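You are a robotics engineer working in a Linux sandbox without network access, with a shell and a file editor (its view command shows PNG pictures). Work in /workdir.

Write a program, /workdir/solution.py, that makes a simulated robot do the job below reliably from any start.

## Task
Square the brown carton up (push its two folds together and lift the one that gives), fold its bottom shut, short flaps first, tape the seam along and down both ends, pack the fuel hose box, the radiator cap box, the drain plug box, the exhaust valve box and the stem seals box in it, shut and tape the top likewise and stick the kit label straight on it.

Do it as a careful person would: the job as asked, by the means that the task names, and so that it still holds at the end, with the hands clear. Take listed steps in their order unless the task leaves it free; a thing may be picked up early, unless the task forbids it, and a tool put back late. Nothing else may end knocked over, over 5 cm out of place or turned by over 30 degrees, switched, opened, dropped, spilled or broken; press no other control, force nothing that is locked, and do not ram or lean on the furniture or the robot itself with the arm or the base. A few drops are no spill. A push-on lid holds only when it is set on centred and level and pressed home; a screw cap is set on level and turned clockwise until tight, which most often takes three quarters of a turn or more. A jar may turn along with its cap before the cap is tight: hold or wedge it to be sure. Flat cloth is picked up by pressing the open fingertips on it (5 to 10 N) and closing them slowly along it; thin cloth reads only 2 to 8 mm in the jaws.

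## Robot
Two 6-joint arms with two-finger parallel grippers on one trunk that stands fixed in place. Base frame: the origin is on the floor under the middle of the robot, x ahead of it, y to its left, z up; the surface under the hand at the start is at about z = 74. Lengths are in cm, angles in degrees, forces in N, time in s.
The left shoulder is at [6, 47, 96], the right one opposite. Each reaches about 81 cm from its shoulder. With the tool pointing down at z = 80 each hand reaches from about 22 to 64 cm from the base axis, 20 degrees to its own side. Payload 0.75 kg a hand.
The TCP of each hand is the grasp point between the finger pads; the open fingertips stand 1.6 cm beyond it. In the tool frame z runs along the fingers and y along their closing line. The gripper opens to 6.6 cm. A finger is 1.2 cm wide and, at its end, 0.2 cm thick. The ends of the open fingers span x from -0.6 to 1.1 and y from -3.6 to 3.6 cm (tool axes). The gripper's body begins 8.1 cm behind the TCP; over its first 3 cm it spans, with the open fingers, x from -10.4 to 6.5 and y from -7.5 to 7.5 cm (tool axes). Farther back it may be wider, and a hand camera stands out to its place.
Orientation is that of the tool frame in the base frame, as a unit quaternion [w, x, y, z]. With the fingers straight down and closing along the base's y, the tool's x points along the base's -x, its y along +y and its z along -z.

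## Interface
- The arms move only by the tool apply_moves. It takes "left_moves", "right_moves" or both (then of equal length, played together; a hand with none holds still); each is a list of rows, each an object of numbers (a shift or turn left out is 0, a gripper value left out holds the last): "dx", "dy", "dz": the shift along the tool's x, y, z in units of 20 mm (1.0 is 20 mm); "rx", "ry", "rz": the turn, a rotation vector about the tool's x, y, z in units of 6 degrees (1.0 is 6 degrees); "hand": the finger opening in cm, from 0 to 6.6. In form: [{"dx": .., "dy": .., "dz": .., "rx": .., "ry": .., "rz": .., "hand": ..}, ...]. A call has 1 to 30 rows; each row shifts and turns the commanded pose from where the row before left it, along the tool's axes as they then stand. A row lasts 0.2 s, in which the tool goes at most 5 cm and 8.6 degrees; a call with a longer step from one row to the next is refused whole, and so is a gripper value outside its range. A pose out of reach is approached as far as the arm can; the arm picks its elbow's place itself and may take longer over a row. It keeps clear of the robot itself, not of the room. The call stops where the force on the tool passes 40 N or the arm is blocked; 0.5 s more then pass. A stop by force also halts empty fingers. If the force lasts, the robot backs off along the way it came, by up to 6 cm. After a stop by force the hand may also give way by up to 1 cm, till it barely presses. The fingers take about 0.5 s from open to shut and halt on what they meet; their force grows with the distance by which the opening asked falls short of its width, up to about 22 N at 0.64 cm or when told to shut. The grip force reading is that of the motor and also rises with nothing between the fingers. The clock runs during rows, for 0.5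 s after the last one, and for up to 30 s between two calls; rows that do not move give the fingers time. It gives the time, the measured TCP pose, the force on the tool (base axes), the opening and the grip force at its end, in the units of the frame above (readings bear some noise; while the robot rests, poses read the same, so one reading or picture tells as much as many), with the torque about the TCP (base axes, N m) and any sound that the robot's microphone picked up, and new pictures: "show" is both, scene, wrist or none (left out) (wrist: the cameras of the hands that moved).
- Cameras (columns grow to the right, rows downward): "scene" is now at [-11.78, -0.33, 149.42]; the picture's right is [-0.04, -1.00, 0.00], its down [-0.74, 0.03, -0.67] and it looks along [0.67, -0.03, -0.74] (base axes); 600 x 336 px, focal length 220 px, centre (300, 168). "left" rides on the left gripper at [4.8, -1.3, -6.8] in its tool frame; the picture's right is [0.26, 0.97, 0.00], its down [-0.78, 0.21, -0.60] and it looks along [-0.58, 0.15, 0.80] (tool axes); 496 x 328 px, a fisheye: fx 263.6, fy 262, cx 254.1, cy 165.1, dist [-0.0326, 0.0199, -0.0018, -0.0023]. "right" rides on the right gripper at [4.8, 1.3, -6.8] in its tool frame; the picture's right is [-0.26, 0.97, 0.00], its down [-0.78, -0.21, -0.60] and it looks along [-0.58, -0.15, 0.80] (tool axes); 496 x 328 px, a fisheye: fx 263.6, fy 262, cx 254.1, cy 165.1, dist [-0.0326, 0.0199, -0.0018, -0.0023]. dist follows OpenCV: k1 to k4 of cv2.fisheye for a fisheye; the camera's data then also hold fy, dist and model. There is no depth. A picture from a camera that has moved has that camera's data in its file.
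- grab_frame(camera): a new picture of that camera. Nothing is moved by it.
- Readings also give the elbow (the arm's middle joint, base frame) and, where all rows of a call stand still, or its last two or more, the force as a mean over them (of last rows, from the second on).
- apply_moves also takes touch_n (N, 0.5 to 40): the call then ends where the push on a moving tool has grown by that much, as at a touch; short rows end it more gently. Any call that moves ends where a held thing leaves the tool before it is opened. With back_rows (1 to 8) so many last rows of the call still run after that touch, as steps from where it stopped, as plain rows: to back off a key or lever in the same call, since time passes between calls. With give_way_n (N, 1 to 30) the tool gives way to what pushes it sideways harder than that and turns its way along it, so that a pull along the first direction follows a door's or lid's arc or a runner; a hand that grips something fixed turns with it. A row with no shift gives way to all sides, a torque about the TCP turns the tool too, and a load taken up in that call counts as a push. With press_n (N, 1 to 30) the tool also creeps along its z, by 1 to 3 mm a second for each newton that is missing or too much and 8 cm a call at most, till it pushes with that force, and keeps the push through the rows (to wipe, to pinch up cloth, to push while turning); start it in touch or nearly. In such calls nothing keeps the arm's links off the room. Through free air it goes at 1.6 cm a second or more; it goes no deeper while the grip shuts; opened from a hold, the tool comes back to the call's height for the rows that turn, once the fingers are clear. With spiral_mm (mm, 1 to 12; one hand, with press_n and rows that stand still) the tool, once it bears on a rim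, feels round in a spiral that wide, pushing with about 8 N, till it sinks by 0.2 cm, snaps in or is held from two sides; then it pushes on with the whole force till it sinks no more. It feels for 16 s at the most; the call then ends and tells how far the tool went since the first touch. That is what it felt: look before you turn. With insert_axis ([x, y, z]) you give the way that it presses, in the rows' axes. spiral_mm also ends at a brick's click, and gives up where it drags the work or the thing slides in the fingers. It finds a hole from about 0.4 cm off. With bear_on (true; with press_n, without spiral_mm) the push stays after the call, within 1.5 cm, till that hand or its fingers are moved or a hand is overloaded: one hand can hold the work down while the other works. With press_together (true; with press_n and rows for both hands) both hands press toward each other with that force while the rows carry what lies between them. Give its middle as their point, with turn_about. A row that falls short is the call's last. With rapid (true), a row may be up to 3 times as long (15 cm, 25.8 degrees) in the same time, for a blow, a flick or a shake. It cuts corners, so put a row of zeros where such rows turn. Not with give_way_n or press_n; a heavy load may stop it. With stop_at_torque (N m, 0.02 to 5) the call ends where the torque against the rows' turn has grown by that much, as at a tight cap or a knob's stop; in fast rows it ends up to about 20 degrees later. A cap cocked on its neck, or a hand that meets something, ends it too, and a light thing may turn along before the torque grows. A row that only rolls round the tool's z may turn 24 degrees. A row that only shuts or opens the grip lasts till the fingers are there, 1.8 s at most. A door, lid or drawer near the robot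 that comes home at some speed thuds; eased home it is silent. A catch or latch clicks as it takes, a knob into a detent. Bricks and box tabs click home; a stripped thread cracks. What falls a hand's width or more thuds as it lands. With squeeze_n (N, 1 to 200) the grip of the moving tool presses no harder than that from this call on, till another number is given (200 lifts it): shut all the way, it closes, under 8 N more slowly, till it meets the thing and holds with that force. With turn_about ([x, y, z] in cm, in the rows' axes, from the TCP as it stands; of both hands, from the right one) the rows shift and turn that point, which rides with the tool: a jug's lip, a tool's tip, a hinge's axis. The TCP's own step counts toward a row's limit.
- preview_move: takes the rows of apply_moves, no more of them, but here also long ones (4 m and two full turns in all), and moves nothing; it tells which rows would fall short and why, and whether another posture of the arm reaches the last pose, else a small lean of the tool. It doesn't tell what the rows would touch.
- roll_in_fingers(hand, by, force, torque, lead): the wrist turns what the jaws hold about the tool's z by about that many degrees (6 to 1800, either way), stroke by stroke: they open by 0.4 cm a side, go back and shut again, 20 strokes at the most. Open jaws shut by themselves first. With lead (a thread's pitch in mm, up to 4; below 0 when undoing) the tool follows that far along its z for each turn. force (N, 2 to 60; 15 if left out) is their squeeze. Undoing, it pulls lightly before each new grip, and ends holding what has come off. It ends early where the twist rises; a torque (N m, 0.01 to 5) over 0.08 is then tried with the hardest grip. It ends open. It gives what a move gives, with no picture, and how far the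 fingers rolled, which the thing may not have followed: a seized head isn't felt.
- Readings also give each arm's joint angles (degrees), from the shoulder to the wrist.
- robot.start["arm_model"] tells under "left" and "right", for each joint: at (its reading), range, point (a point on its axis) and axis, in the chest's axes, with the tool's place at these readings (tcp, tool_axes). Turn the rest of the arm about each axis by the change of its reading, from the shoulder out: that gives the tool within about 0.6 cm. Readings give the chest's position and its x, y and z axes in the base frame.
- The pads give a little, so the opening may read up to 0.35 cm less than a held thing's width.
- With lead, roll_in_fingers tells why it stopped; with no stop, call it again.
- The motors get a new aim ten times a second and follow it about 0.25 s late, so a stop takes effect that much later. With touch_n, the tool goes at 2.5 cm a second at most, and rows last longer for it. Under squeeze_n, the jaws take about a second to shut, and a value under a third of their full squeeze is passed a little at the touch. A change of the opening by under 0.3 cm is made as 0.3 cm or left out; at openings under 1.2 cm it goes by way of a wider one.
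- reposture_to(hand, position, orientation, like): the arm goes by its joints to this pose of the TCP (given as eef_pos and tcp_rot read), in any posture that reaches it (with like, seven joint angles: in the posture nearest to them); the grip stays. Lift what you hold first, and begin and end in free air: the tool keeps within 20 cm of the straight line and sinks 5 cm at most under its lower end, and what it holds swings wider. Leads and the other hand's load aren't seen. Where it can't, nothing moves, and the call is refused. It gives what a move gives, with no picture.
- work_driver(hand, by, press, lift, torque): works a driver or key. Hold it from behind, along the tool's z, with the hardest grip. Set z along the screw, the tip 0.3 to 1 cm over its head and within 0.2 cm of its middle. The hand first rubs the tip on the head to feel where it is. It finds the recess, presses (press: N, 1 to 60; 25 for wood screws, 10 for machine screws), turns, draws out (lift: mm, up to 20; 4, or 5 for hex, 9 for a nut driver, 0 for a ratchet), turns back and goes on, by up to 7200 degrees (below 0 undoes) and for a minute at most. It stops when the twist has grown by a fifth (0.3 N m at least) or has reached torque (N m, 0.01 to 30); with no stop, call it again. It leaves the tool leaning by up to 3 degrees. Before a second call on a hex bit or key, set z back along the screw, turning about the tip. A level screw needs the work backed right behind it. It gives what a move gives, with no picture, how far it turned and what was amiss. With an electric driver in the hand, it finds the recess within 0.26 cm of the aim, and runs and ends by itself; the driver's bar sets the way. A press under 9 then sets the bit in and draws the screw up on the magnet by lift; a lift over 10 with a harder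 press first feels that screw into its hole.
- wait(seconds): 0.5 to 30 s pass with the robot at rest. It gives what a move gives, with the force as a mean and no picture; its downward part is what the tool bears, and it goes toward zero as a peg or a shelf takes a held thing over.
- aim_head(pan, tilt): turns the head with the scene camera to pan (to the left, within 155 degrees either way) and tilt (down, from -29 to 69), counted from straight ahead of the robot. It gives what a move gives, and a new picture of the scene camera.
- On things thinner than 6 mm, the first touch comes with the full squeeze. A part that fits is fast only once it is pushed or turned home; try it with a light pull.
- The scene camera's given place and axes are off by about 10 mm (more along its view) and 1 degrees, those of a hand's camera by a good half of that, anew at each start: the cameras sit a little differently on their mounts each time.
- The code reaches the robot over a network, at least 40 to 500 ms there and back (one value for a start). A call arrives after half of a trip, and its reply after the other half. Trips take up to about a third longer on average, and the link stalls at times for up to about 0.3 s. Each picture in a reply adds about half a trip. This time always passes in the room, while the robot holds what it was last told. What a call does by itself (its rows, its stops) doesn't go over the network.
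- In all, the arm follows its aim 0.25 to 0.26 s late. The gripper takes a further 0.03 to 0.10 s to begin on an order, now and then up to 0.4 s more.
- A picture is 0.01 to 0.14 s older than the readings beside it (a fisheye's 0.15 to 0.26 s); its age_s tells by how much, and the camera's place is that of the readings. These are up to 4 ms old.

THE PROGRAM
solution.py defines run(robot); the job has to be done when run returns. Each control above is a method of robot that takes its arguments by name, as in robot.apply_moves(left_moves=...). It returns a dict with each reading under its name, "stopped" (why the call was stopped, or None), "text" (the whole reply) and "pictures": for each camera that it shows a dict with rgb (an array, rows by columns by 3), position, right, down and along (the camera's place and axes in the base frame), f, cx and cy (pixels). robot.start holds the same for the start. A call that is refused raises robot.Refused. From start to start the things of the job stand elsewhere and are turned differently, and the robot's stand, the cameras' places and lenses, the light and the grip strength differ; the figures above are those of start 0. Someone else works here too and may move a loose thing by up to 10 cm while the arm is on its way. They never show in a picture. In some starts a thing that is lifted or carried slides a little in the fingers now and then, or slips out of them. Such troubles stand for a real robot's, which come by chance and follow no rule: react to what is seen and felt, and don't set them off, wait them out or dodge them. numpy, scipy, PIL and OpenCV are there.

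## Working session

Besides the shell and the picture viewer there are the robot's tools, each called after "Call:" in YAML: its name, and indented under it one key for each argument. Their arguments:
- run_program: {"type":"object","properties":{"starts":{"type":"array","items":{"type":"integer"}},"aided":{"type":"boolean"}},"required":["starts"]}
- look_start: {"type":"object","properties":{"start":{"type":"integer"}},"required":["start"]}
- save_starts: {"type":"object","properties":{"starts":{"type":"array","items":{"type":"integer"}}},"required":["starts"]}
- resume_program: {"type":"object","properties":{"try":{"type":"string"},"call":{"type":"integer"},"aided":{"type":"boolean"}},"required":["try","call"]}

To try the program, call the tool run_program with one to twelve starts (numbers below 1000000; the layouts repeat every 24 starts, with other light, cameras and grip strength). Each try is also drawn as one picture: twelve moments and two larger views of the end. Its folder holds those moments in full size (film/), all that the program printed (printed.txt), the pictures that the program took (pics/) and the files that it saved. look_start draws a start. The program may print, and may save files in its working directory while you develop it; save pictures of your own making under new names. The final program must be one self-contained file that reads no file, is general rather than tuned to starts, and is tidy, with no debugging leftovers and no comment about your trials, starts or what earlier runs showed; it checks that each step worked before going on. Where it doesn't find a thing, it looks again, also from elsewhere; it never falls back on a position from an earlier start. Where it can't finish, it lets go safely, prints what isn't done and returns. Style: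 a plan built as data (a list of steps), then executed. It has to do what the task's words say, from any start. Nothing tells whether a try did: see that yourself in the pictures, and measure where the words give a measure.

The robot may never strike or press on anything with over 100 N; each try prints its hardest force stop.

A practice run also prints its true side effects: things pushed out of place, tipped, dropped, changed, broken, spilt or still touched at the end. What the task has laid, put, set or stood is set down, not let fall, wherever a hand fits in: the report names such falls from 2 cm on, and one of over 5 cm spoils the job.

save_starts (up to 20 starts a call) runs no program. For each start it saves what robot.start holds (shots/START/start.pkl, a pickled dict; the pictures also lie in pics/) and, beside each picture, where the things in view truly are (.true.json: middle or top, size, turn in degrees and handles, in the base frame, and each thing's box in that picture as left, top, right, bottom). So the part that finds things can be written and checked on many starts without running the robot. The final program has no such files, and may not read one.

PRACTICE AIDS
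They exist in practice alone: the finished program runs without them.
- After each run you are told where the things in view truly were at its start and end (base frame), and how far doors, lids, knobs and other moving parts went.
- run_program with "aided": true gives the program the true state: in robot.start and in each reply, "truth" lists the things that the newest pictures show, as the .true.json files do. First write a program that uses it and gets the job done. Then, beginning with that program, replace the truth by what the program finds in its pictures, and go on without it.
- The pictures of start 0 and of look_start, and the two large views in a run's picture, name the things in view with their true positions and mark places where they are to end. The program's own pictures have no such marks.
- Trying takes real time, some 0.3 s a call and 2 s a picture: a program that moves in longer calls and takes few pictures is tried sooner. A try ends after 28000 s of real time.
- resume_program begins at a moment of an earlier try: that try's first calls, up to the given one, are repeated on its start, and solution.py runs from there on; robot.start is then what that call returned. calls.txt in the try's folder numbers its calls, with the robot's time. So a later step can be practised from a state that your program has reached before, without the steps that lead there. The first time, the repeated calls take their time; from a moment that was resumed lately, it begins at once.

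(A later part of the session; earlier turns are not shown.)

```bash
cd /workdir && ls && cat b.sh && wc -l src/*.py && cat src/core.py
```

```text
b.sh
dry.py
ed.py
film.sh
ik1.py
lay.py
mont.py
old
pic.sh
pics
runs
shots
show.sh
solution.py
src
start0
t.py
tools.py
v
#!/bin/bash
cd /workdir; cat src/core.py src/carton.py ${EYES:-src/eyes_true.py} src/steps.py src/dbg.py src/x.py > solution.py; python3 -c "import ast;ast.parse(open('/workdir/solution.py').read())"
   55 src/carton.py
  300 src/core.py
  142 src/dbg.py
    8 src/e1.py
   28 src/e2.py
   81 src/explore_base.py
   41 src/eyes_true.py
   55 src/gun.py
  614 src/steps.py
    1 src/x.py
 1325 total
import re
from functools import partial
from itertools import product

import numpy as np
import cv2
from scipy.optimize import least_squares
from scipy.spatial.transform import Rotation

X, Y, Z = np.eye(3)
TABLE = 74.0
HANDS = ('left', 'right')


class Trouble(Exception):
    """A step did not work."""


def require(fact, complaint):
    if not fact:
        raise Trouble(complaint)


# ---------------------------------------------------------------- geometry

def vec(*v):
    return np.array(v, float)


def unit(v):
    v = np.asarray(v, float)
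    return v / np.linalg.norm(v)


def sin(deg):
    return np.sin(np.radians(deg))


def cos(deg):
    return np.cos(np.radians(deg))


def heading(v):
    return np.degrees(np.arctan2(v[1], v[0]))


def wrap(deg, period=360):
    return (deg + period / 2) % period - period / 2


def rot(axis, deg):
    return Rotation.from_rotvec(unit(axis) * np.radians(deg)).as_matrix()


def turn_vector(R):
    return np.degrees(Rotation.from_matrix(R).as_rotvec())


def turn_matrix(v):
    return Rotation.from_rotvec(np.radians(v)).as_matrix()


def frame(z, x=None, y=None):
    """The rotation with this z axis whose x (or y) axis is nearest to the one given."""
    z = unit(z)
    if x is None:
        x = np.cross(y, z)
    x = unit(np.asarray(x, float) - z * np.dot(x, z))
    return np.column_stack([x, np.cross(z, x), z])


class Pose:
    """A rigid transform: pose @ pose composes, pose @ points maps points."""

    def __init__(self, p=(0, 0, 0), R=np.eye(3)):
        self.p, self.R = np.array(p, float), np.array(R, float)

    def __matmul__(self, other):
        if isinstance(other, Pose):
            return Pose(self.p + self.R @ other.p, self.R @ other.R)
        return np.asarray(other, float) @ self.R.T + self.p

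    def __add__(self, shift):
        return Pose(self.p + shift, self.R)

    def inv(self):
        return Pose(-self.R.T @ self.p, self.R.T)

    def back(self, distance):
        return self + -distance * self.R[:, 2]

    def turned(self, axis, deg, about=None):
        about = self.p if about is None else np.asarray(about, float)
        R = rot(axis, deg)
        return Pose(about + R @ (self.p - about), R @ self.R)

    def toward(self, other, share):
        turn = turn_vector(self.R.T @ other.R)
        return Pose(self.p + share * (other.p - self.p), self.R @ turn_matrix(share * turn))

    def gap(self, other):
        return np.linalg.norm(self.p - other.p), np.linalg.norm(turn_vector(self.R.T @ other.R))


DOWN = frame(-Z, x=-X)
TIP = 1.6


def tip_at(point, R):
    """The TCP pose that has the fingertips at this point."""
    return Pose(point, R).back(TIP)


# ---------------------------------------------------------------- arms

SHOULDER = {'left': vec(6, 47, 96), 'right': vec(6, -47, 96)}
MIRROR = {'left': -1, 'right': 1}
UPPER_ARM, FOREARM, WRIST_TO_TCP, CRANK = 30.585, 30.0, 19.98, 11.227
JOINT_RANGE = np.array([[-175, 175], [-104, 70], [16, 178], [-175, 175], [-105, 126], [-175, 175]], float)


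def joints_for(hand, pose, near=None):
    """The six joint angles for a TCP pose (wrist posture nearest to `near`), or None."""
    wrist = pose.back(WRIST_TO_TCP).p - SHOULDER[hand]
    d = np.linalg.norm(wrist)
    if not 8 < d < UPPER_ARM + FOREARM:
        return None
    swing = heading(wrist)
    lean = heading((wrist[2], np.hypot(*wrist[:2])))
    upper = lean - CRANK - np.degrees(np.arccos((UPPER_ARM**2 + d * d - FOREARM**2) / (2 * UPPER_ARM * d)))
    fore = lean + np.degrees(np.arccos((FOREARM**2 + d * d - UPPER_ARM**2) / (2 * FOREARM * d)))
    M = (rot(Z, swing) @ rot(Y, fore)).T @ pose.R
    roll, bend, spin = heading(M[:, 2]), np.degrees(np.arccos(np.clip(M[2, 2], -1, 1))), heading((-M[2, 0], M[2, 1]))
    m = MIRROR[hand]
    q = vec(m * swing, upper, fore - upper, m * roll, bend, m * spin)
    if near is not None and abs(wrap(q[3] - near[3])) > 90:
        q[3:] = wrap(q[3] + 180), -bend, wrap(q[5] + 180)
    if near is not None:
        q[[3, 5]] = near[[3, 5]] + wrap(q[[3, 5]] - near[[3, 5]])
    return q


def pose_for(hand, q):
    """The TCP pose at these joint angles."""
    m = MIRROR[hand]
    swing = rot(Z, m * q[0])
    fore = swing @ rot(Y, q[1] + q[2])
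    wrist = SHOULDER[hand] + UPPER_ARM * swing @ rot(Y, q[1] + CRANK) @ Z + FOREARM * fore @ Z
    return Pose(wrist, fore @ rot(Z, m * q[3]) @ rot(Y, q[4]) @ rot(Z, m * q[5])).back(-WRIST_TO_TCP)


def swing(hand, start, goal, steps=12):
    """The poses on the way from start to goal when all joints turn evenly."""
    a, b = (joints_for(hand, within_reach(hand, pose)) for pose in (start, goal))
    if a is None or b is None:
        raise Trouble(f'the {hand} hand cannot reach {np.round(goal.p)}')
    return [pose_for(hand, a + (b - a) * (i + 1) / steps) for i in range(steps)]


def within_reach(hand, pose):
    """The pose, leant about the fingertips as far as it takes to keep the elbow bent."""
    tips = pose.back(-TIP).p
    for lean in range(35):
        leant = pose.turned(np.cross(pose.R[:, 2], tips - SHOULDER[hand]), lean, tips)
        if np.linalg.norm(leant.back(WRIST_TO_TCP).p - SHOULDER[hand]) < 59.5 and joints_for(hand, leant)[1] < 66:
            if lean: LEANS.append((hand, lean))
            return leant
    return pose


def joint_room(q):
    """How many degrees the joints stay off their nearest limit."""
    return -99.0 if q is None else float(min((q - JOINT_RANGE[:, 0]).min(), (JOINT_RANGE[:, 1] - q).min()))


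def in_step(paths, shift, turn):
    """Cuts the hands' paths into equally many short steps; wide turns go the way that suits the wrist's joints."""
    steps = {hand: [] for hand in paths}
    for leg in range(1, max(map(len, paths.values()))):
        ends = {hand: (path[min(leg, len(path)) - 1], path[min(leg, len(path) - 1)]) for hand, path in paths.items()}
        count = max(1, int(np.ceil((np.array([a.gap(b) for a, b in ends.values()]) / (shift, turn)).max() - 1e-6)))
        for hand, (a, b) in ends.items():
            line = [a.toward(b, (i + 1) / count) for i in range(count)]
            turns = swing(hand, a, b, count) if a.gap(b)[1] > 25 else line
            steps[hand] += [Pose(at.p, turned.R) for at, turned in zip(line, turns)]
    return steps


def sag_and_friction(hand, q, load):
    """Per joint, in degrees: how far gravity bends it off its command, and how far friction holds it back."""
    m = MIRROR[hand]
    fore = rot(Z, m * q[0]) @ rot(Y, q[1] + q[2])
    tool = pose_for(hand, q).R[:, 2]
    levers = vec(sin(q[1] + CRANK), sin(q[1] + q[2]), tool @ rot(Z, m * q[0]) @ X)
    shoulder = levers @ (vec(1.13, 0.68, 0.29) + load * vec(0.29, 0.29, 0.19))
    elbow = levers @ (vec(0, 0.44, 0) + load * vec(0, 0.29, 0.19))
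    droop = np.cross(Z, tool)
    sag = vec(0, shoulder, elbow, 0.4 * m * droop @ fore[:, 2], 0.13 * droop @ fore @ rot(Z, m * q[3]) @ Y, 0)
    return sag, vec(0.15, 0.35 + 0.48 * abs(shoulder), 0.1 + 0.8 * abs(elbow), 0.15, 0.15, 0.15)


class Rig:
    """The robot, driven by absolute poses; the commands lead the soft joints by their sag and friction."""

    def __init__(self, robot):
        self.robot, self.reply = robot, robot.start
        self.load = dict.fromkeys(HANDS, 0.0)
        self.heard = ''
        self.aim = {hand: self.pose(hand) for hand in HANDS}
        self.sent = dict(self.aim)
        self.lead = {hand: np.zeros(6) for hand in HANDS}

    def _rebase(self):
        """After a stop, commands both hands anew to where they stand."""
        for hand in HANDS:
            try:
                self.anchor(hand, self.pose(hand), self.joints(hand))
            except self.robot.Refused:
                self.aim[hand] = self.sent[hand] = self.pose(hand)

    def pose(self, hand):
        w, x, y, z = self.reply[hand + '_tcp_rot']
        return Pose(self.reply[hand + '_eef_pos'], Rotation.from_quat([x, y, z, w]).as_matrix())

    def joints(self, hand):
        return np.delete(self.reply[hand + '_joint angles'], 2)

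    def force(self, hand):
        return np.array(self.reply[hand + '_force'])

    def opening(self, hand):
        return self.reply[hand + '_gripper_width']

    def lag(self, hand):
        """By how much something holds the hand back from its aim."""
        return self.pose(hand).p - self.aim[hand].p

    def anchor(self, hand, pose, near=None):
        """Goes to a pose in free air by an absolute command, from which later rows count."""
        q = joints_for(hand, pose, near)
        sent = pose_for(hand, q - sag_and_friction(hand, q, self.load[hand])[0])
        x, y, z, w = Rotation.from_matrix(sent.R).as_quat()
        self.reply = self.robot.reposture_to(hand=hand, position=sent.p.tolist(), orientation=[w, x, y, z],
                                             like=np.insert(q, 2, 0).tolist())
        self.aim[hand], self.sent[hand], self.lead[hand] = pose, sent, np.zeros(6)

    def _command(self, hand, track):
        """The commands that make the hand follow a track of poses."""
        q, commands = joints_for(hand, self.aim[hand], self.joints(hand)), []
        for pose in track:
            before, q = q, joints_for(hand, pose, q)
            if joint_room(q) < 2:
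                raise Trouble(f'the {hand} hand cannot reach {np.round(pose.p)} {q}')
            sag, friction = sag_and_friction(hand, q, self.load[hand])
            self.lead[hand] = np.clip(self.lead[hand] + (q - before) / 0.25, -1, 1)
            commands.append(pose_for(hand, q - sag + friction * self.lead[hand]))
        return commands

    def move(self, paths, speed=15.0, spin=35.0, grip=None, rest=0, **options):
        """Leads each hand of `paths` through its poses, in step; tells whether it got to the end."""
        paths = {hand: [self.aim[hand]] + [within_reach(hand, pose) for pose in np.atleast_1d(path)] for hand, path in paths.items()}
        tracks = in_step(paths, 0.2 * speed, 0.2 * spin)
        commands = in_step({hand: [self.sent[hand]] + self._command(hand, tracks[hand]) for hand in paths}, 4.8, 8.3)
        rows = {}
        for hand, poses in commands.items():
            poses = [self.sent[hand]] + poses + poses[-1:] * rest
            rows[hand] = [self._row(a.inv() @ b, (grip or {}).get(hand)) for a, b in zip(poses, poses[1:])]
            self.aim[hand], self.sent[hand] = paths[hand][-1], poses[-1]
        self.heard = ''
        for first in range(0, len(poses) - 1, 30):
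            self.reply = self.robot.apply_moves(**{hand + '_moves': rows[hand][first:first + 30] for hand in rows}, **options)
            self.heard += ' '.join(line for line in self.reply['text'].splitlines() if line.startswith('heard'))
            stop = self.reply['stopped'] or ('out of reach' if 'out of reach' in self.reply['text'] else '')
            if stop:
                aims = dict(self.aim)
                self._rebase()
                require('left the tool' in stop or 'touch_n' in options, f'a move was stopped: {stop}')
                if 'touch_n' in options:
                    return False
                done = (first + int(re.search(r'row (\d+)', stop)[1])) / len(poses)
                onward = {hand: track[int(done * len(track)):] for hand, track in tracks.items()}
                return self.move(aims | onward, speed=speed, spin=spin, grip=grip, rest=rest, **options)
        return True

    def press(self, poses, depth, limit, strain):
        """Moves the hands to poses(depth), deeper and deeper till they are held back by `strain`; returns the depth."""
        while True:
            self.move(poses(depth), speed=5)
            held = np.mean([self.lag(hand) @ (pose.p - poses(depth + 1)[hand].p) for hand, pose in poses(depth).items()])
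            if held > strain - 0.15 or depth >= limit:
                return depth
            depth = min(limit, depth + strain + 0.15 - max(held, 0))

    @staticmethod
    def _row(step, opening):
        row = dict(zip(('dx', 'dy', 'dz', 'rx', 'ry', 'rz'), map(float, [*step.p / 2, *turn_vector(step.R) / 6])))
        return row if opening is None else {**row, 'hand': float(opening)}

    def grip(self, openings, **options):
        return self.move({hand: self.aim[hand] for hand in openings}, grip=openings, rest=1, **options)
```

```bash
cd /workdir && cat src/carton.py src/eyes_true.py src/dbg.py
```

```text
# ---------------------------------------------------------------- the carton

LENGTH, WIDTH, CARD, FLAP = 24.0, 17.0, 0.35, 8.6
WALLS = ('front', 'right', 'back', 'left')
PAIRS = {'long': ('front', 'back'), 'short': ('left', 'right')}
DECK = 5.08
HINGE_HEIGHT = {'front': DECK, 'back': DECK, 'right': 4.7, 'left': 4.7}
ENDS = {'bottom': -1, 'top': 1}


class Carton:
    """Own axes: x toward the left wall, y from front to back, z from bottom to top; origin in the middle."""

    def __init__(self, pose, square=90.0, flaps=None):
        self.pose, self.square = pose, square
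        self.flaps = {(wall, end): 0.0 for wall in WALLS for end in ENDS} | (flaps or {})

    def wall(self, name):
        """Own-axes middle, direction along, outward normal and length of a wall."""
        side = vec(-cos(self.square), sin(self.square), 0)
        middle, along, length = {'front': (-side * WIDTH / 2, X, LENGTH), 'back': (side * WIDTH / 2, -X, LENGTH),
                                 'left': (X * LENGTH / 2, side, WIDTH), 'right': (-X * LENGTH / 2, -side, WIDTH)}[name]
        out = np.cross(along, Z)
        return middle + out * CARD / 2, along, out, length

    def flap(self, name, end):
        """Own-axes middle of the hinge, direction along it, direction to the free edge and length of a flap."""
        middle, along, out, length = self.wall(name)
        angle = self.flaps[name, end]
        return middle + Z * ENDS[end] * HINGE_HEIGHT[name], along, Z * ENDS[end] * cos(angle) - out * sin(angle), length - 0.6

    @property
    def end(self):
        """The end that is up."""
        return 'top' if self.pose.R[2, 2] > 0 else 'bottom'

    def upper(self, kind):
        return [self.flaps[wall, self.end] for wall in PAIRS[kind]]

    def long_wall(self, hand):
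        """The long wall on this hand's side."""
        return 'front' if (hand == 'left') == (self.end == 'top') else 'back'

    def folded(self, angles):
        return Carton(self.pose, self.square, self.flaps | {(wall, self.end): angle for wall, angle in angles.items()})

    def carried(self, motion):
        """The carton after a rigid motion; opposite walls are alike, so the left one is kept on the left."""
        pose = motion @ self.pose
        if pose.R[:, 0] @ vec(-1, 1, 0) > -0.1:
            return Carton(pose, self.square, self.flaps)
        opposite = dict(zip(WALLS, WALLS[2:] + WALLS[:2]))
        return Carton(pose @ Pose(R=rot(Z, 180)), self.square, {(opposite[wall], end): angle for (wall, end), angle in self.flaps.items()})


class TrueEyes:
    def __init__(self, rig): self.rig = rig
    def calibrate(self):
        rig = self.rig
        for k, (x, y, z) in enumerate([(32, 24, 92), (40, 10, 82), (28, 10, 95)]):
            rig.move({hand: tip_at([x, y * s, z], DOWN) for hand, s in SIDE.items()}, grip=both(0)); record(rig, 'tips', None, 'scene')
            if k == 1: rig.grip(both(OPEN)); record(rig, 'jaws', None, 'left', 'right')
    def flat_carton(self):
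        record(self.rig, 'survey', None, 'scene'); return true_carton(self.rig)
    def carton(self, guess):
        record(self.rig, 'carton', guess, 'scene'); c = merged_carton(self.rig, guess); print('     T:', cstr(c)); return c
    def boxes(self, names):
        record(self.rig, 'boxes', list(names), 'scene'); return {name: true_pose(self.rig, name) for name in names}
    def box(self, name, guess):
        record(self.rig, 'box', (name, guess), 'left'); P = true_pose(self.rig, name)
        return P if P.gap(guess)[1] < 90 else P.turned(Z, 180)
    def gun(self):
        record(self.rig, 'gun', None, 'scene')
        if 'red tape gun' not in truth(self.rig): self.rig.move({'right': Pose([40, -40, 100], DOWN)}); snap(self.rig, 'right')
        return true_gun(self.rig, Pose([35, -25, 76.9], frame(Z, y=-Y)))
    def near_gun(self, guess):
        record(self.rig, 'near_gun', guess, 'right'); return true_gun(self.rig, guess)
    def label(self):
        record(self.rig, 'label', None, 'scene'); return true_pose(self.rig, 'kit label')
    def near_label(self, guess):
        record(self.rig, 'near_label', guess, 'right'); return true_pose(self.rig, 'kit label')
    def held_label(self, spot):
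        record(self.rig, 'held_label', spot, 'right', 'scene'); P = true_pose(self.rig, 'kit label'); P.p[2] = spot.p[2]; return P
    def laid_label(self, spot):
        record(self.rig, 'laid_label', spot, 'scene'); P = true_pose(self.rig, 'kit label'); print('label off', (spot.inv() @ P).p, round(heading((spot.inv() @ P).R[:, 0]))); return P
    def taped(self, carton): return True
    def on_table(self, points):
        return points[:, 0].min() > 30 and points[:, 1].max() < max(58, true_pose(self.rig, 'kit label').p[1] + 95)
    def held_gun(self, hold):
        record(self.rig, 'held_gun', hold, 'right', 'scene')
        G = self.rig.pose('right') @ hold.inv(); P = true_gun(self.rig, G); top = deck(self.rig.robot.job.carton).inv()
        print('  gun at', top @ G.p, 'off', top @ P.p - top @ G.p, top.R @ turn_vector(P.R @ G.R.T))
        return P.inv() @ self.rig.pose('right')
Eyes = TrueEyes

import pickle, glob, os, sys, types, copy, traceback
np.set_printoptions(precision=1, suppress=True, linewidth=200)
KNOWN = ('stopped','text','clock','truth','pictures','chest position','chest axes','head pan, tilt','stops so far')
def rep(g, tag, hands=HANDS):
    print(tag, end=' ')
    for h in ([hands] if isinstance(hands,str) else hands):
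        print(f'{h[0]} e', g.lag(h).round(1), 'F', g.force(h).round().astype(int), 'w%.1f' % g.opening(h), end='  ')
    print(g.heard, g.reply['stopped'] or '')
def truth(g):
    return {n.replace('brown carton ', ''): t for n, t in g.robot.truth.items()}
def snap(g, *cams):
    for c in cams or ('scene',): g.robot.grab_frame(camera=c)
def _key(r): return (r['clock'], tuple(r['left_eef_pos']), tuple(r['right_eef_pos']))
class Spy:
    def __init__(s, robot):
        s._r = robot; s.start = s.last = robot.start; s.Refused = robot.Refused; s.n = 0; s.job = None; s.step = 0
        s.truth = {t['name']: t for t in robot.start.get('truth', [])}
    def __reduce__(s): return (int, ())
    def dump(s):
        with open('state3.pkl', 'ab') as f: pickle.dump((_key(s.last), s.n, s.step, s.truth, pickle.dumps(s.job)), f)
    def __getattr__(s, name):
        f = getattr(s._r, name)
        def call(**kw):
            r = f(**kw); s.n += 1
            if 'left_eef_pos' in r: s.last = r
            if r.get('stopped') and 'touch_n' not in kw: print('   !! stop at call', s.n, r['stopped'][11:75])
            if 'short' in r.get('text', ''): print('   !! short at call', s.n, [l[-110:] for l in r['text'].split('\n') if 'short' in l])
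            new = {t['name']: t for t in r.get('truth', [])}
            if sum('carton' in n for n in new) >= 4: s.truth = {n: t for n, t in s.truth.items() if 'carton' not in n}
            s.truth.update(new)
            return r
        return call
def mark(job, name=''):
    spy = job.rig.robot; spy.dump(); print(f'@{spy.n} t{spy.last["clock"]:.0f} {name}')
def states(fn):
    with open(fn, 'rb') as f:
        while True:
            try: yield pickle.load(f)
            except EOFError: break
def picklable():
    m = types.ModuleType('sol'); m.__dict__.update(globals()); sys.modules['sol'] = m
    for v in list(globals().values()):
        if isinstance(v, type) and v.__module__ == Spy.__module__ and v is not Spy: v.__module__ = 'sol'
def run(robot):
    picklable()
    spy = Spy(robot); job = None
    if robot.start['clock'] > 0:
        k = _key(robot.start); best = None
        for fn in sorted(glob.glob('../*/state3.pkl'))[::-1][:400]:
            for e in states(fn):
                d = abs(e[0][0] - k[0]) * 0.01 + np.abs(np.array(e[0][1:]) - np.array(k[1:])).sum()
                if best is None or d < best[0] - 1e-9: best = (d, e, fn)
            if best and best[0] < 1e-6: break
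        print('resumed', best[0], best[1][1:3], best[2])
        _, spy.n, spy.step, spy.truth, blob = best[1]; job = pickle.loads(blob); job.rig.robot = spy
    spy.job = job = job or Job(spy)
    try:
        while spy.step < len(PLAN) and not PLAN[spy.step][0].startswith(UNTIL):
            name, action, *args = PLAN[spy.step]
            action(job, *args); spy.step += 1; mark(job, name)
        extra(job)
    except Trouble as e: print('TROUBLE', e, [f'{l.name}:{l.lineno}' for l in traceback.extract_tb(e.__traceback__)][1:])
    except Exception: print('CRASH', traceback.format_exc()[-900:])
    finally: print('END call', spy.n, ' ' * 3000)

def true_carton(g):
    T = truth(g) if not isinstance(g, dict) else g
    sq = [T[w + ' wall']['now'] if w != 'back' else 180 - T['back wall']['now'] for w in WALLS if w + ' wall' in T]
    fl = {(w, e): T[f'{w} {e} flap']['now'] for w in WALLS for e in ENDS if f'{w} {e} flap' in T}
    c = Carton(Pose(), sq[0] if sq else 90, fl); A = []; B = []
    if 'brown carton' in T: A.append(c.wall('front')[0]); B.append(T['brown carton']['centre'])
    for w in WALLS:
        if w + ' wall' in T: A.append(c.wall(w)[0]); B.append(T[w + ' wall']['centre'])
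    for (w, e) in fl:
        h, al, d, _ = c.flap(w, e); t = T[f'{w} {e} flap']
        A += [h, h + d * FLAP / 2]; B += [t['pivot'], t['centre']]
    if len(A) < 4: return None
    A = np.array(A); B = np.array(B)
    R = Rotation.align_vectors(B - B.mean(0), A - A.mean(0))[0].as_matrix()
    c.pose = Pose(B.mean(0) - R @ A.mean(0), R); c.res = np.abs(c.pose @ A - B).max(); c.seen = fl; c.sq_seen = bool(sq)
    return c
def cstr(c):
    seen = getattr(c, 'seen', c.flaps)
    f = lambda e: ' '.join(f'{w[0]}{c.flaps[w, e]:.0f}' for w in WALLS if (w, e) in seen and abs(c.flaps[w, e]) > 2)
    return f'p {c.pose.p} yaw {heading(c.pose.R[:,0]):.0f} tilt {np.degrees(np.arccos(np.clip(c.pose.R[2,2],-1,1))):.0f} sq {c.square:.0f} B[{f("bottom")}] T[{f("top")}]'
def tr(g, *names):
    snap(g); T = truth(g); c = true_carton(g)
    s = cstr(c) if c else 'no carton'
    for n in names:
        if n in T: s += f' | {n[:8]} ' + ' '.join(str(v) for k, v in T[n].items() if k in ('centre', 'yaw', 'tilt'))
    print('     T:', s)
def true_gun(g, guess):
    t=truth(g).get('red tape gun')
    if not t: return None
    def f(x):
        P=Pose(guess.p+x[:3],turn_matrix(x[3:])@guess.R)
        m=-P.R[:,1]
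        return np.r_[P@[5,14.1,0]-t['centre'],P@[3.3,23.4,0]-t['handles'][0],0.1*wrap(heading(m)-t['yaw'])*np.hypot(*m[:2]),0.1*(np.degrees(np.arccos(P.R[2,2]))-t['tilt']),x[3:]*0.002]
    x=least_squares(f,np.zeros(6)+.01).x
    return Pose(guess.p+x[:3],turn_matrix(x[3:])@guess.R)
def true_pose(g, name):
    t = truth(g).get(name)
    return t and Pose(t['centre'], rot(Z, t['yaw']))
def record(g, kind, arg, *cams):
    pics = {c: g.robot.grab_frame(camera=c)['pictures'][c] for c in cams}
    who = [l.name for l in traceback.extract_stack()]; who = who[who.index('run') + 1]
    with open('rec.pkl', 'ab') as f:
        pickle.dump(dict(kind=kind, who=who, n=g.robot.n, arg=arg, pics=pics, truth=truth(g), reply={k: v for k, v in g.reply.items() if k not in ('pictures', 'truth')}), f)
def merged_carton(g, guess):
    c = true_carton(g); seen = dict.fromkeys(c.flaps, np.nan) | c.seen
    c = Carton(c.pose, c.square, seen).carried(Pose()); guess = min(np.atleast_1d(guess), key=lambda o: o.pose.gap(c.pose)[1])
    c.flaps = {k: guess.flaps[k] if np.isnan(v) else v for k, v in c.flaps.items()}
    return c
UNTIL = 'zzz'
def extra(job): pass
TRACE = {}
_move = Rig.move
LEANS = []
def _traced(s, paths, **k):
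    try: return _traced2(s, paths, **k)
    finally:
        if LEANS and max(l for h, l in LEANS) > 25: print('   lean', max(LEANS, key=lambda e: e[1]), [f'{l.name}:{l.lineno}' for l in traceback.extract_stack()][-2], file=sys.__stdout__ if 'dry' in sys.argv[0] else None)
        LEANS.clear()
        if s.heard or max(np.linalg.norm(s.lag(h)) for h in paths) > 0.9: rep(s, '  ' + [f'{l.name}:{l.lineno}' for l in traceback.extract_stack() if l.name not in ('press', 'grip', 'approach', 'roll')][-2], list(paths))
def _traced2(s, paths, **k):
    who = [l.name for l in traceback.extract_stack() if l.name in TRACE]
    if not who or k.get('rest'): return _move(s, paths, **k)
    every = TRACE[who[-1]]; paths = {h: p if isinstance(p, list) else [p] for h, p in paths.items()}
    for i in range(0, max(map(len, paths.values())), every):
        part = {h: p[i:i + every] for h, p in paths.items() if len(p) > i}
        ok = _move(s, part, **k); hd = s.heard; snap(s); c = true_carton(s)
        print(f'#{s.robot.n}', ' '.join(f'{h[0]}{s.lag(h).round(1)}' for h in part), hd, watch(s, c))
        if not ok: return False
    return True
Rig.move = _traced
def watch(g, c):
    job = g.robot.job
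    if g.load['right'] and hasattr(job, 'hold') and c:
        P = true_gun(g, g.pose('right') @ job.hold.inv()); Q = deck(c).inv() @ P
        return f'roller {Q.p} lean {heading((Q.R[2,1], Q.R[0,1])):.0f} c {c.pose.p[:2]} ' + cstr(c).split(' sq ')[1]
    return cstr(c) if c else ''
```

```bash
cd /workdir && sed -n 1,330p src/steps.py
```

```text
# ---------------------------------------------------------------- the steps

BOXES = {'fuel hose box': (10, 4.5, 4), 'radiator cap box': (6.2, 5.5, 4), 'drain plug box': (9, 4.8, 2.6),
         'exhaust valve box': (10.5, 2.8, 2.8), 'stem seals box': (6, 4.5, 2.2)}
PACKING = {'drain plug box': (7.3, 0, 12), 'exhaust valve box': (-3.4, 0, -3), 'fuel hose box': (1.5, 0, 0),
           'radiator cap box': (7.5, 2.6, 6), 'stem seals box': (1.0, 4, 0)}
SIDE = {'left': 1, 'right': -1}
OPEN = 6.6
PARKED = {hand: Pose([22, 64 * s, 102], rot(Z, 30 * s) @ DOWN) for hand, s in SIDE.items()}
READY = {hand: Pose([32, 32 * s, 102], DOWN) for hand, s in SIDE.items()}


def both(value):
    return dict.fromkeys(HANDS, value)


def leaning(toward, tilt, camera=-1):
    """The tool pointing down and `toward` a level direction, its camera under it (-1) or over it (1)."""
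    return frame(toward * sin(tilt) - Z * cos(tilt), x=camera * (toward * cos(tilt) + Z * sin(tilt)))


class Job:
    """The robot and what it knows about the things on the table."""

    def __init__(self, robot):
        self.rig = Rig(robot)
        self.eyes = Eyes(self.rig)
        self.carton = self.boxes = self.gun = self.label = None
        self.site = self.bench = self.hold = None

    def see_carton(self, expected=None):
        self.carton = self.eyes.carton(expected or self.carton)
        return self.carton

    def approach(self, poses, **options):
        """Brings the hands to poses(carton), anew whenever the carton is then seen elsewhere."""
        for _ in range(3):
            before = self.carton.pose
            self.rig.move(poses(self.carton), **options)
            shift, turn = self.see_carton().pose.gap(before)
            if shift < 1.5 and turn < 6:
                break
        return self.carton


def survey(job):
    rig, eyes = job.rig, job.eyes
    rig.robot.aim_head(pan=0, tilt=57)
    for hand in HANDS:
        rig.anchor(hand, READY[hand])
    eyes.calibrate()
    rig.move(PARKED, speed=22, grip=both(OPEN))
    job.carton, job.boxes, job.gun, job.label = eyes.flat_carton(), eyes.boxes(BOXES), eyes.gun(), eyes.label()
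    job.site = Pose([44, max(job.gun.p[1] + 30, job.label.p[1] + 39, -2), TABLE])
    job.bench = Pose([36, max(job.gun.p[1] + 18, job.label.p[1] + 22, -5), TABLE], rot(Z, 145))


def footing(carton):
    """The level frame on the table under the carton, its y toward the left wall."""
    return Pose([*carton.pose.p[:2], TABLE], rot(Z, heading(carton.pose.R[:, 0]) - 90))


def outside(points, pose, size):
    """How far the nearest of the points lies outside a block (negative inside)."""
    beyond = np.abs(pose.inv() @ points) - np.asarray(size) / 2
    return (np.linalg.norm(np.maximum(beyond, 0), axis=-1) + np.minimum(beyond.max(-1), 0)).min()


def rim(name):
    """Points around a box, just over its foot."""
    length, width, height = BOXES[name]
    return np.array([(x * length / 2, y * width / 2, 1 - height / 2) for x in np.linspace(-1, 1, 5) for y in (-1, 0, 1)])


FINGERS = np.array([(x * (0.85 + 0.36 * up), y * (3.6 + 0.45 * up), TIP - up)
                    for up in (0, 1.5, 3, 4.5) for x in (-1, 0, 1) for y in (-1, 1)])


def box_grip(job, name):
    """The handiest way to take a box with the left hand, in the box's axes, and how awkward it is."""
    box, (length, width, height) = job.boxes[name], BOXES[name]
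    best = np.inf, None
    for flip, shift, tilt, lean, skew in product((0, 180), (0, -length / 5, length / 5), (0, 15, -15, 30, -30, 45, -45),
                                                 (0, 4 * height, -4 * height), (0, 10, -10, 20, -20)):
        cost = abs(shift) / 2 + abs(tilt) / 10 + abs(lean) / 2 + abs(skew) / (OPEN - width)
        if cost < best[0]:
            grip = tip_at([shift, 0, max(-0.4, height / 2 - 2.2)], rot(Z, flip + skew) @ rot(X, lean) @ rot(Y, tilt) @ DOWN)
            q = joints_for('left', box @ grip)
            if joint_room(q) > 5:
                room = min([outside(box @ grip @ FINGERS, job.boxes[other], BOXES[other]) for other in job.boxes if other != name] + [1.2])
                best = min(best, (cost + 8 * (1.2 - room) + abs(q[5]) / 400, grip), key=lambda option: option[0])
    return best


def take_box(job, name):
    """Lifts a box off the table; returns the grip on it."""
    rig = job.rig
    for _ in range(6):
        grip = box_grip(job, name)[1]
        rig.move({'left': swing('left', rig.aim['left'], (job.boxes[name] @ grip).back(6) + 4 * Z)}, grip={'left': OPEN})
        planned, seen = job.boxes[name], job.eyes.box(name, job.boxes[name])
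        if seen and seen.gap(planned)[0] < 3.5:
            rig.move({'left': (seen @ grip).back(3.5)}, speed=8)
            job.boxes[name] = job.eyes.box(name, seen) or seen
            at = job.boxes[name] @ grip
            rig.move({'left': [at.back(3.2), at]}, speed=5)
            rig.grip({'left': 0}, squeeze_n=10)
            rig.move({'left': at + 8 * Z}, speed=10)
            if abs(rig.opening('left') - BOXES[name][1]) < 0.5:
                straight = frame(grip.R[:, 2] * vec(1, 0, 1), y=Y * np.sign(grip.R[1, 1]))
                return Pose(straight @ grip.R.T @ grip.p, straight)
            rig.move({'left': at}, speed=8)
            rig.grip({'left': OPEN})
        look_for_boxes(job)
    raise Trouble(f'the {name} could not be picked up')


def stretch(pose):
    return np.hypot(*(pose.p - SHOULDER['left'])[:2])


def free_spot(job, name, grip, border):
    """The nearest place left of the border where a box can stand apart from the others."""
    spots = [Pose([x, y, TABLE + BOXES[name][2] / 2], rot(Z, yaw))
             for x in range(28, 62, 2) for y in range(34, 72, 2) for yaw in (0, 90, 180, 270)]
    spots.sort(key=lambda spot: -spot.p[1] + 0.3 * spot.p[0] + spot.gap(job.boxes[name])[1] / 30)
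    for apart in (4.5, 3.5, 2.5):
        for spot in spots:
            edge = spot @ rim(name)
            if (edge[:, 1].min() > border and job.eyes.on_table(edge) and stretch(spot) < 56
                    and all(outside(edge, job.boxes[other], BOXES[other]) > apart for other in job.boxes if other != name)
                    and joint_room(joints_for('left', spot @ grip)) > 15):
                return spot
    raise Trouble(f'there is no room on the table for the {name}')


def make_room(job):
    rig = job.rig
    border = max(job.site.p[1] + 27, 33)
    for _ in range(12):
        cost = {name: box_grip(job, name)[0] for name in job.boxes}
        astray = [name for name, box in job.boxes.items()
                  if (box @ rim(name))[:, 1].min() < border - 1.5 or stretch(box) > 58 or cost[name] > 3]
        if not astray:
            return rig.move(READY, speed=22)
        name = min(astray, key=cost.get)
        grip = take_box(job, name)
        at = free_spot(job, name, grip, border) @ grip
        rig.move({'left': swing('left', rig.aim['left'], at + 8 * Z) + [at + 2 * Z]})
        rig.move({'left': at}, speed=5)
        rig.grip({'left': OPEN})
        look_for_boxes(job)
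    raise Trouble('the boxes are still in the way')


def slide_flat(job):
    rig = job.rig
    for _ in range(3):
        here = footing(job.approach(lambda carton: on_flat(footing(carton), 9), grip=both(OPEN)))
        depth = rig.press(lambda depth: on_flat(here, -depth), -0.5, 1.5, 1)
        rig.move(on_flat(job.site, -depth), speed=6, spin=15)
        rig.move(on_flat(job.site, 12))
        job.carton.pose = job.site @ here.inv() @ job.carton.pose
        shift, turn = footing(job.see_carton()).gap(job.site)
        if shift < 3 and turn < 8:
            return
    raise Trouble('the flat carton does not slide')


def lying(ground, square):
    """The carton on its front wall, opened this far from lying flat around `ground`."""
    return Carton(ground @ Pose([0, WIDTH / 2 * (1 - cos(square)), WIDTH / 2 * sin(square) + CARD], frame(X, x=Y)), square)


def break_open(job):
    """Pushes the flat carton's two folds together and lifts the right one."""
    rig = job.rig
    for tilt in (36, 42, 30, 38):
        ground = footing(job.approach(lambda carton: at_folds(footing(carton) + 9 * Z, tilt, 0, -2),
                                      grip={'left': OPEN, 'right': 3.5}, squeeze_n=200))
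        hands = partial(at_folds, ground, tilt)
        push = -2.0
        rig.move(hands(0, push), speed=8)
        for _ in range(4):
            strain = (rig.lag('left') - rig.lag('right')) @ ground.R[:, 1]
            if strain < 1.7:
                push += 2.6 - 1.1 * strain
                rig.move(hands(0, push), speed=4)
        rig.move(through([hands(angle, push - ease) for angle, ease in [(5, 0), (10, 0), (18, 0.5), (30, 1.3), (45, 1.8), (60, 2)]]), speed=4)
        opened = job.see_carton([lying(ground, 60), lying(ground, 2)]).square > 30
        if opened:
            rig.move(through([hands(angle, push - 2.3) for angle in (75, 88, 98)]), speed=5)
        back = (85, 70, 55, 40, 25, 20) if opened else (40, 20, 5)
        rig.move(through([hands(angle, push - 3.5) for angle in back] + [hands(back[-1], -3)]), speed=10)
        rig.move({hand: [rig.aim[hand] + vec(0, s, 9), READY[hand]] for hand, s in SIDE.items()})
        if job.see_carton([lying(ground, 29), lying(ground, 2)]).square > 17:
            return
    raise Trouble('the flat carton does not open')


def flap_grips(top, angle, skew=0.0):
    """The hands' poses that hold both upper short flaps at this angle, the walls `skew` off square."""
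    grips = {}
    for hand, s in SIDE.items():
        lean = 0 if hand == 'left' else (heading(top.R[:, 0]) % 360 - 90) / 3
        wall = top @ Pose(on_flap(hand, 'short', 0, 0, 0), rot(Z, skew) @ rot(Y, -s * angle))
        grips[hand] = wall @ Pose([0, 0, 7.2], rot(X, -lean) @ frame(-Z, x=Y))
    return grips


def through(stages):
    return {hand: [stage[hand] for stage in stages] for hand in stages[0]}


def stand_up(job):
    """Lifts the lying carton by its upper bottom flap and sets it down on its top flaps."""
    rig = job.rig
    carton = job.approach(lambda carton: {'left': swing('left', rig.aim['left'], on_back_flap(back_hinge(carton), 0, 38) + vec(-2.4, 0, 8))},
                          grip={'left': OPEN})
    hinge, ground = back_hinge(carton), footing(carton)
    rig.move({'left': [on_back_flap(hinge, 0, 38) + vec(x, 0, 1.2) for x in (-2.4, 1.2)]}, speed=8)
    rig.move({'left': on_back_flap(hinge, 0, 0).turned(ground.R[:, 1], 17, ground @ ((FLAP + DECK) * X))}, speed=8)
    rig.grip({'left': 0}, squeeze_n=200)
    require(holds_card(rig, 'left'), 'the bottom flap was missed')
    rig.move({'left': [on_back_flap(Pose([x, -1, TABLE + z]), rise, rise)
                       for x, z, rise in [(39, 22.5, 30), (40, 24, 60), (42, 21.5, 82), (42, 18.8, 90)]]}, speed=8, spin=25)
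    rig.grip({'left': OPEN})
    rig.move({'left': [rig.aim['left'] + vec(0, 6, 5.5), READY['left'] + 6 * Z]})
    job.see_carton(Carton(Pose([36, 1, 87.6], frame(-Z, x=Y)), 47))


def true_up(job):
    rig, over = job.rig, 43
    for _ in range(4):
        top = take_short_flaps(job, 'bottom')
        rig.move(through([flap_grips(top, -8, skew) for skew in (0, over / 2, over, over / 2, 0)]), spin=20)
        let_go_of_flaps(rig)
        skew = job.see_carton(Carton(job.carton.pose)).square - 90
        if abs(skew) < 4:
            return
        over = 43 - skew if skew < 0 else -25
    raise Trouble('the carton does not stay square')


OUTWARD = {('left', 'short'): X, ('right', 'short'): -X, ('left', 'long'): -Y, ('right', 'long'): Y}


def deck(carton):
    """The level frame between the upper long hinges of the standing carton, its x toward the left hand's end."""
    return Pose(carton.pose.p + HINGE_HEIGHT['front'] * Z, rot(Z, 120 + wrap(heading(carton.pose.R[:, 0]) - 120, 180)))


def on_flap(hand, kind, angle, radius, off=0.5):
    """The point, in the deck's axes, this far from a flap's hinge and off its outer face."""
    out = OUTWARD[hand, kind]
    hinge = out * (LENGTH + CARD) / 2 - CARD * Z if kind == 'short' else out * (WIDTH + CARD) / 2
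    return hinge + radius * (Z * cos(angle) - out * sin(angle)) + off * (out * cos(angle) + Z * sin(angle))


def folding_short(hand, angle, off=0.3):
    """The open jaws astride a short wall, the inner finger on its flap."""
    tilt, radius = (np.interp(angle, (-30, 20, 60, 120), stages) for stages in ((38, 35, 30, 12), (7, 6, 5, 4.6)))
    R = rot(Z, 90 + 90 * SIDE[hand]) @ rot(X, -15) @ rot(Y, -tilt) @ frame(-Z, x=Y)
    return tip_at(on_flap(hand, 'short', angle, radius, off) + SIDE[hand] * Y - R[:, 1] * OPEN / 2, R)


def fold_short_flaps(job, creasing):
    """Folds both in; the `creasing` hands pinch theirs against the wall, so that it stays down."""
    rig = job.rig
    first = min(job.carton.upper('short'))
    rig.move({hand: deck(job.carton) @ folding_short(hand, first, 4) + 6 * Z for hand in HANDS}, grip=both(OPEN))
    top = deck(job.approach(lambda carton: {hand: deck(carton) @ folding_short(hand, first, 4) for hand in HANDS}))
    rig.move({hand: [top @ folding_short(hand, angle) for angle in np.linspace(first, 105, 8)] for hand in HANDS}, speed=8)
    rig.move({hand: [top @ folding_short(hand, 125), top @ tip_at([SIDE[hand] * (LENGTH / 2 - 0.7), SIDE[hand], -4.2], folding_short(hand, 125).R)]
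              for hand in creasing}, speed=6)
    rig.grip(dict.fromkeys(creasing, 1.3), squeeze_n=200)
    rig.grip(dict.fromkeys(creasing, OPEN))
    rig.move({hand: [top @ folding_short(hand, angle, 2) for angle in (90, 60, 30)] + [top @ folding_short(hand, 0, 5)] for hand in HANDS})
    job.see_carton(job.carton.folded({wall: 100 if wall in creasing else 57 for wall in HANDS}))


def take_short_flaps(job):
    """Grips both upper short flaps; returns the deck."""
    rig = job.rig

    def grips(carton, back=0):
        poses = flap_grips(deck(carton), min(-8, np.mean(carton.upper('short'))), carton.pose.R[2, 2] * (90 - carton.square))
        return {hand: pose.back(back) for hand, pose in poses.items()}
    rig.move({hand: pose + 8 * SIDE[hand] * Y for hand, pose in grips(job.carton, 6).items()}, grip=both(OPEN))
    rig.move(grips(job.approach(lambda carton: grips(carton, 6))), speed=10)
    rig.grip(both(0), squeeze_n=200)
    require(all(holds_card(rig, hand) for hand in HANDS), 'the short flaps were missed')
    return deck(job.carton)


def let_go_of_flaps(rig):
    rig.grip(both(OPEN))
    rig.move({hand: rig.aim[hand].back(6) for hand in HANDS})


def turn_for_taping(job):
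    rig = job.rig
    here = take_short_flaps(job)
    there = job.bench + (here.p[2] - TABLE) * Z
    rig.move(through([flap_grips(here.toward(there, share), -12) for share in np.linspace(0, 1, 7)]), speed=8, spin=25)
    let_go_of_flaps(rig)
    job.carton.pose = there @ here.inv() @ job.carton.pose
    shift, turn = deck(job.see_carton()).gap(there)
    require(shift < 4 and turn < 15, 'the carton did not follow the hands')


def folding_long(hand, angle, off=0.5):
    tilt, radius = np.interp(angle, (-40, 10), (55, 42)), np.interp(angle, (-20, 50), (7, 6))
    return tip_at(on_flap(hand, 'long', angle, radius, off), rot(Y, 18 * SIDE[hand]) @ leaning(-OUTWARD[hand, 'long'], tilt))


def astride_seam(y, z):
    return tip_at([6.5, y, z], leaning(-X, 42))


def holding_short(inside, z):
    """The left hand's lower finger lying flat on its short flap, this far in from the wall."""
    R = rot(Y, 60) @ frame(-Z, x=-Y)
    return tip_at(vec(LENGTH / 2 - inside, -4.3, z) + R[:, 1] * OPEN / 2, R)


def gun_grip(pitch):
    """The hand on the tape gun's handle; the gun's axes: origin in the roller, y to the handle, z along the roller."""
```

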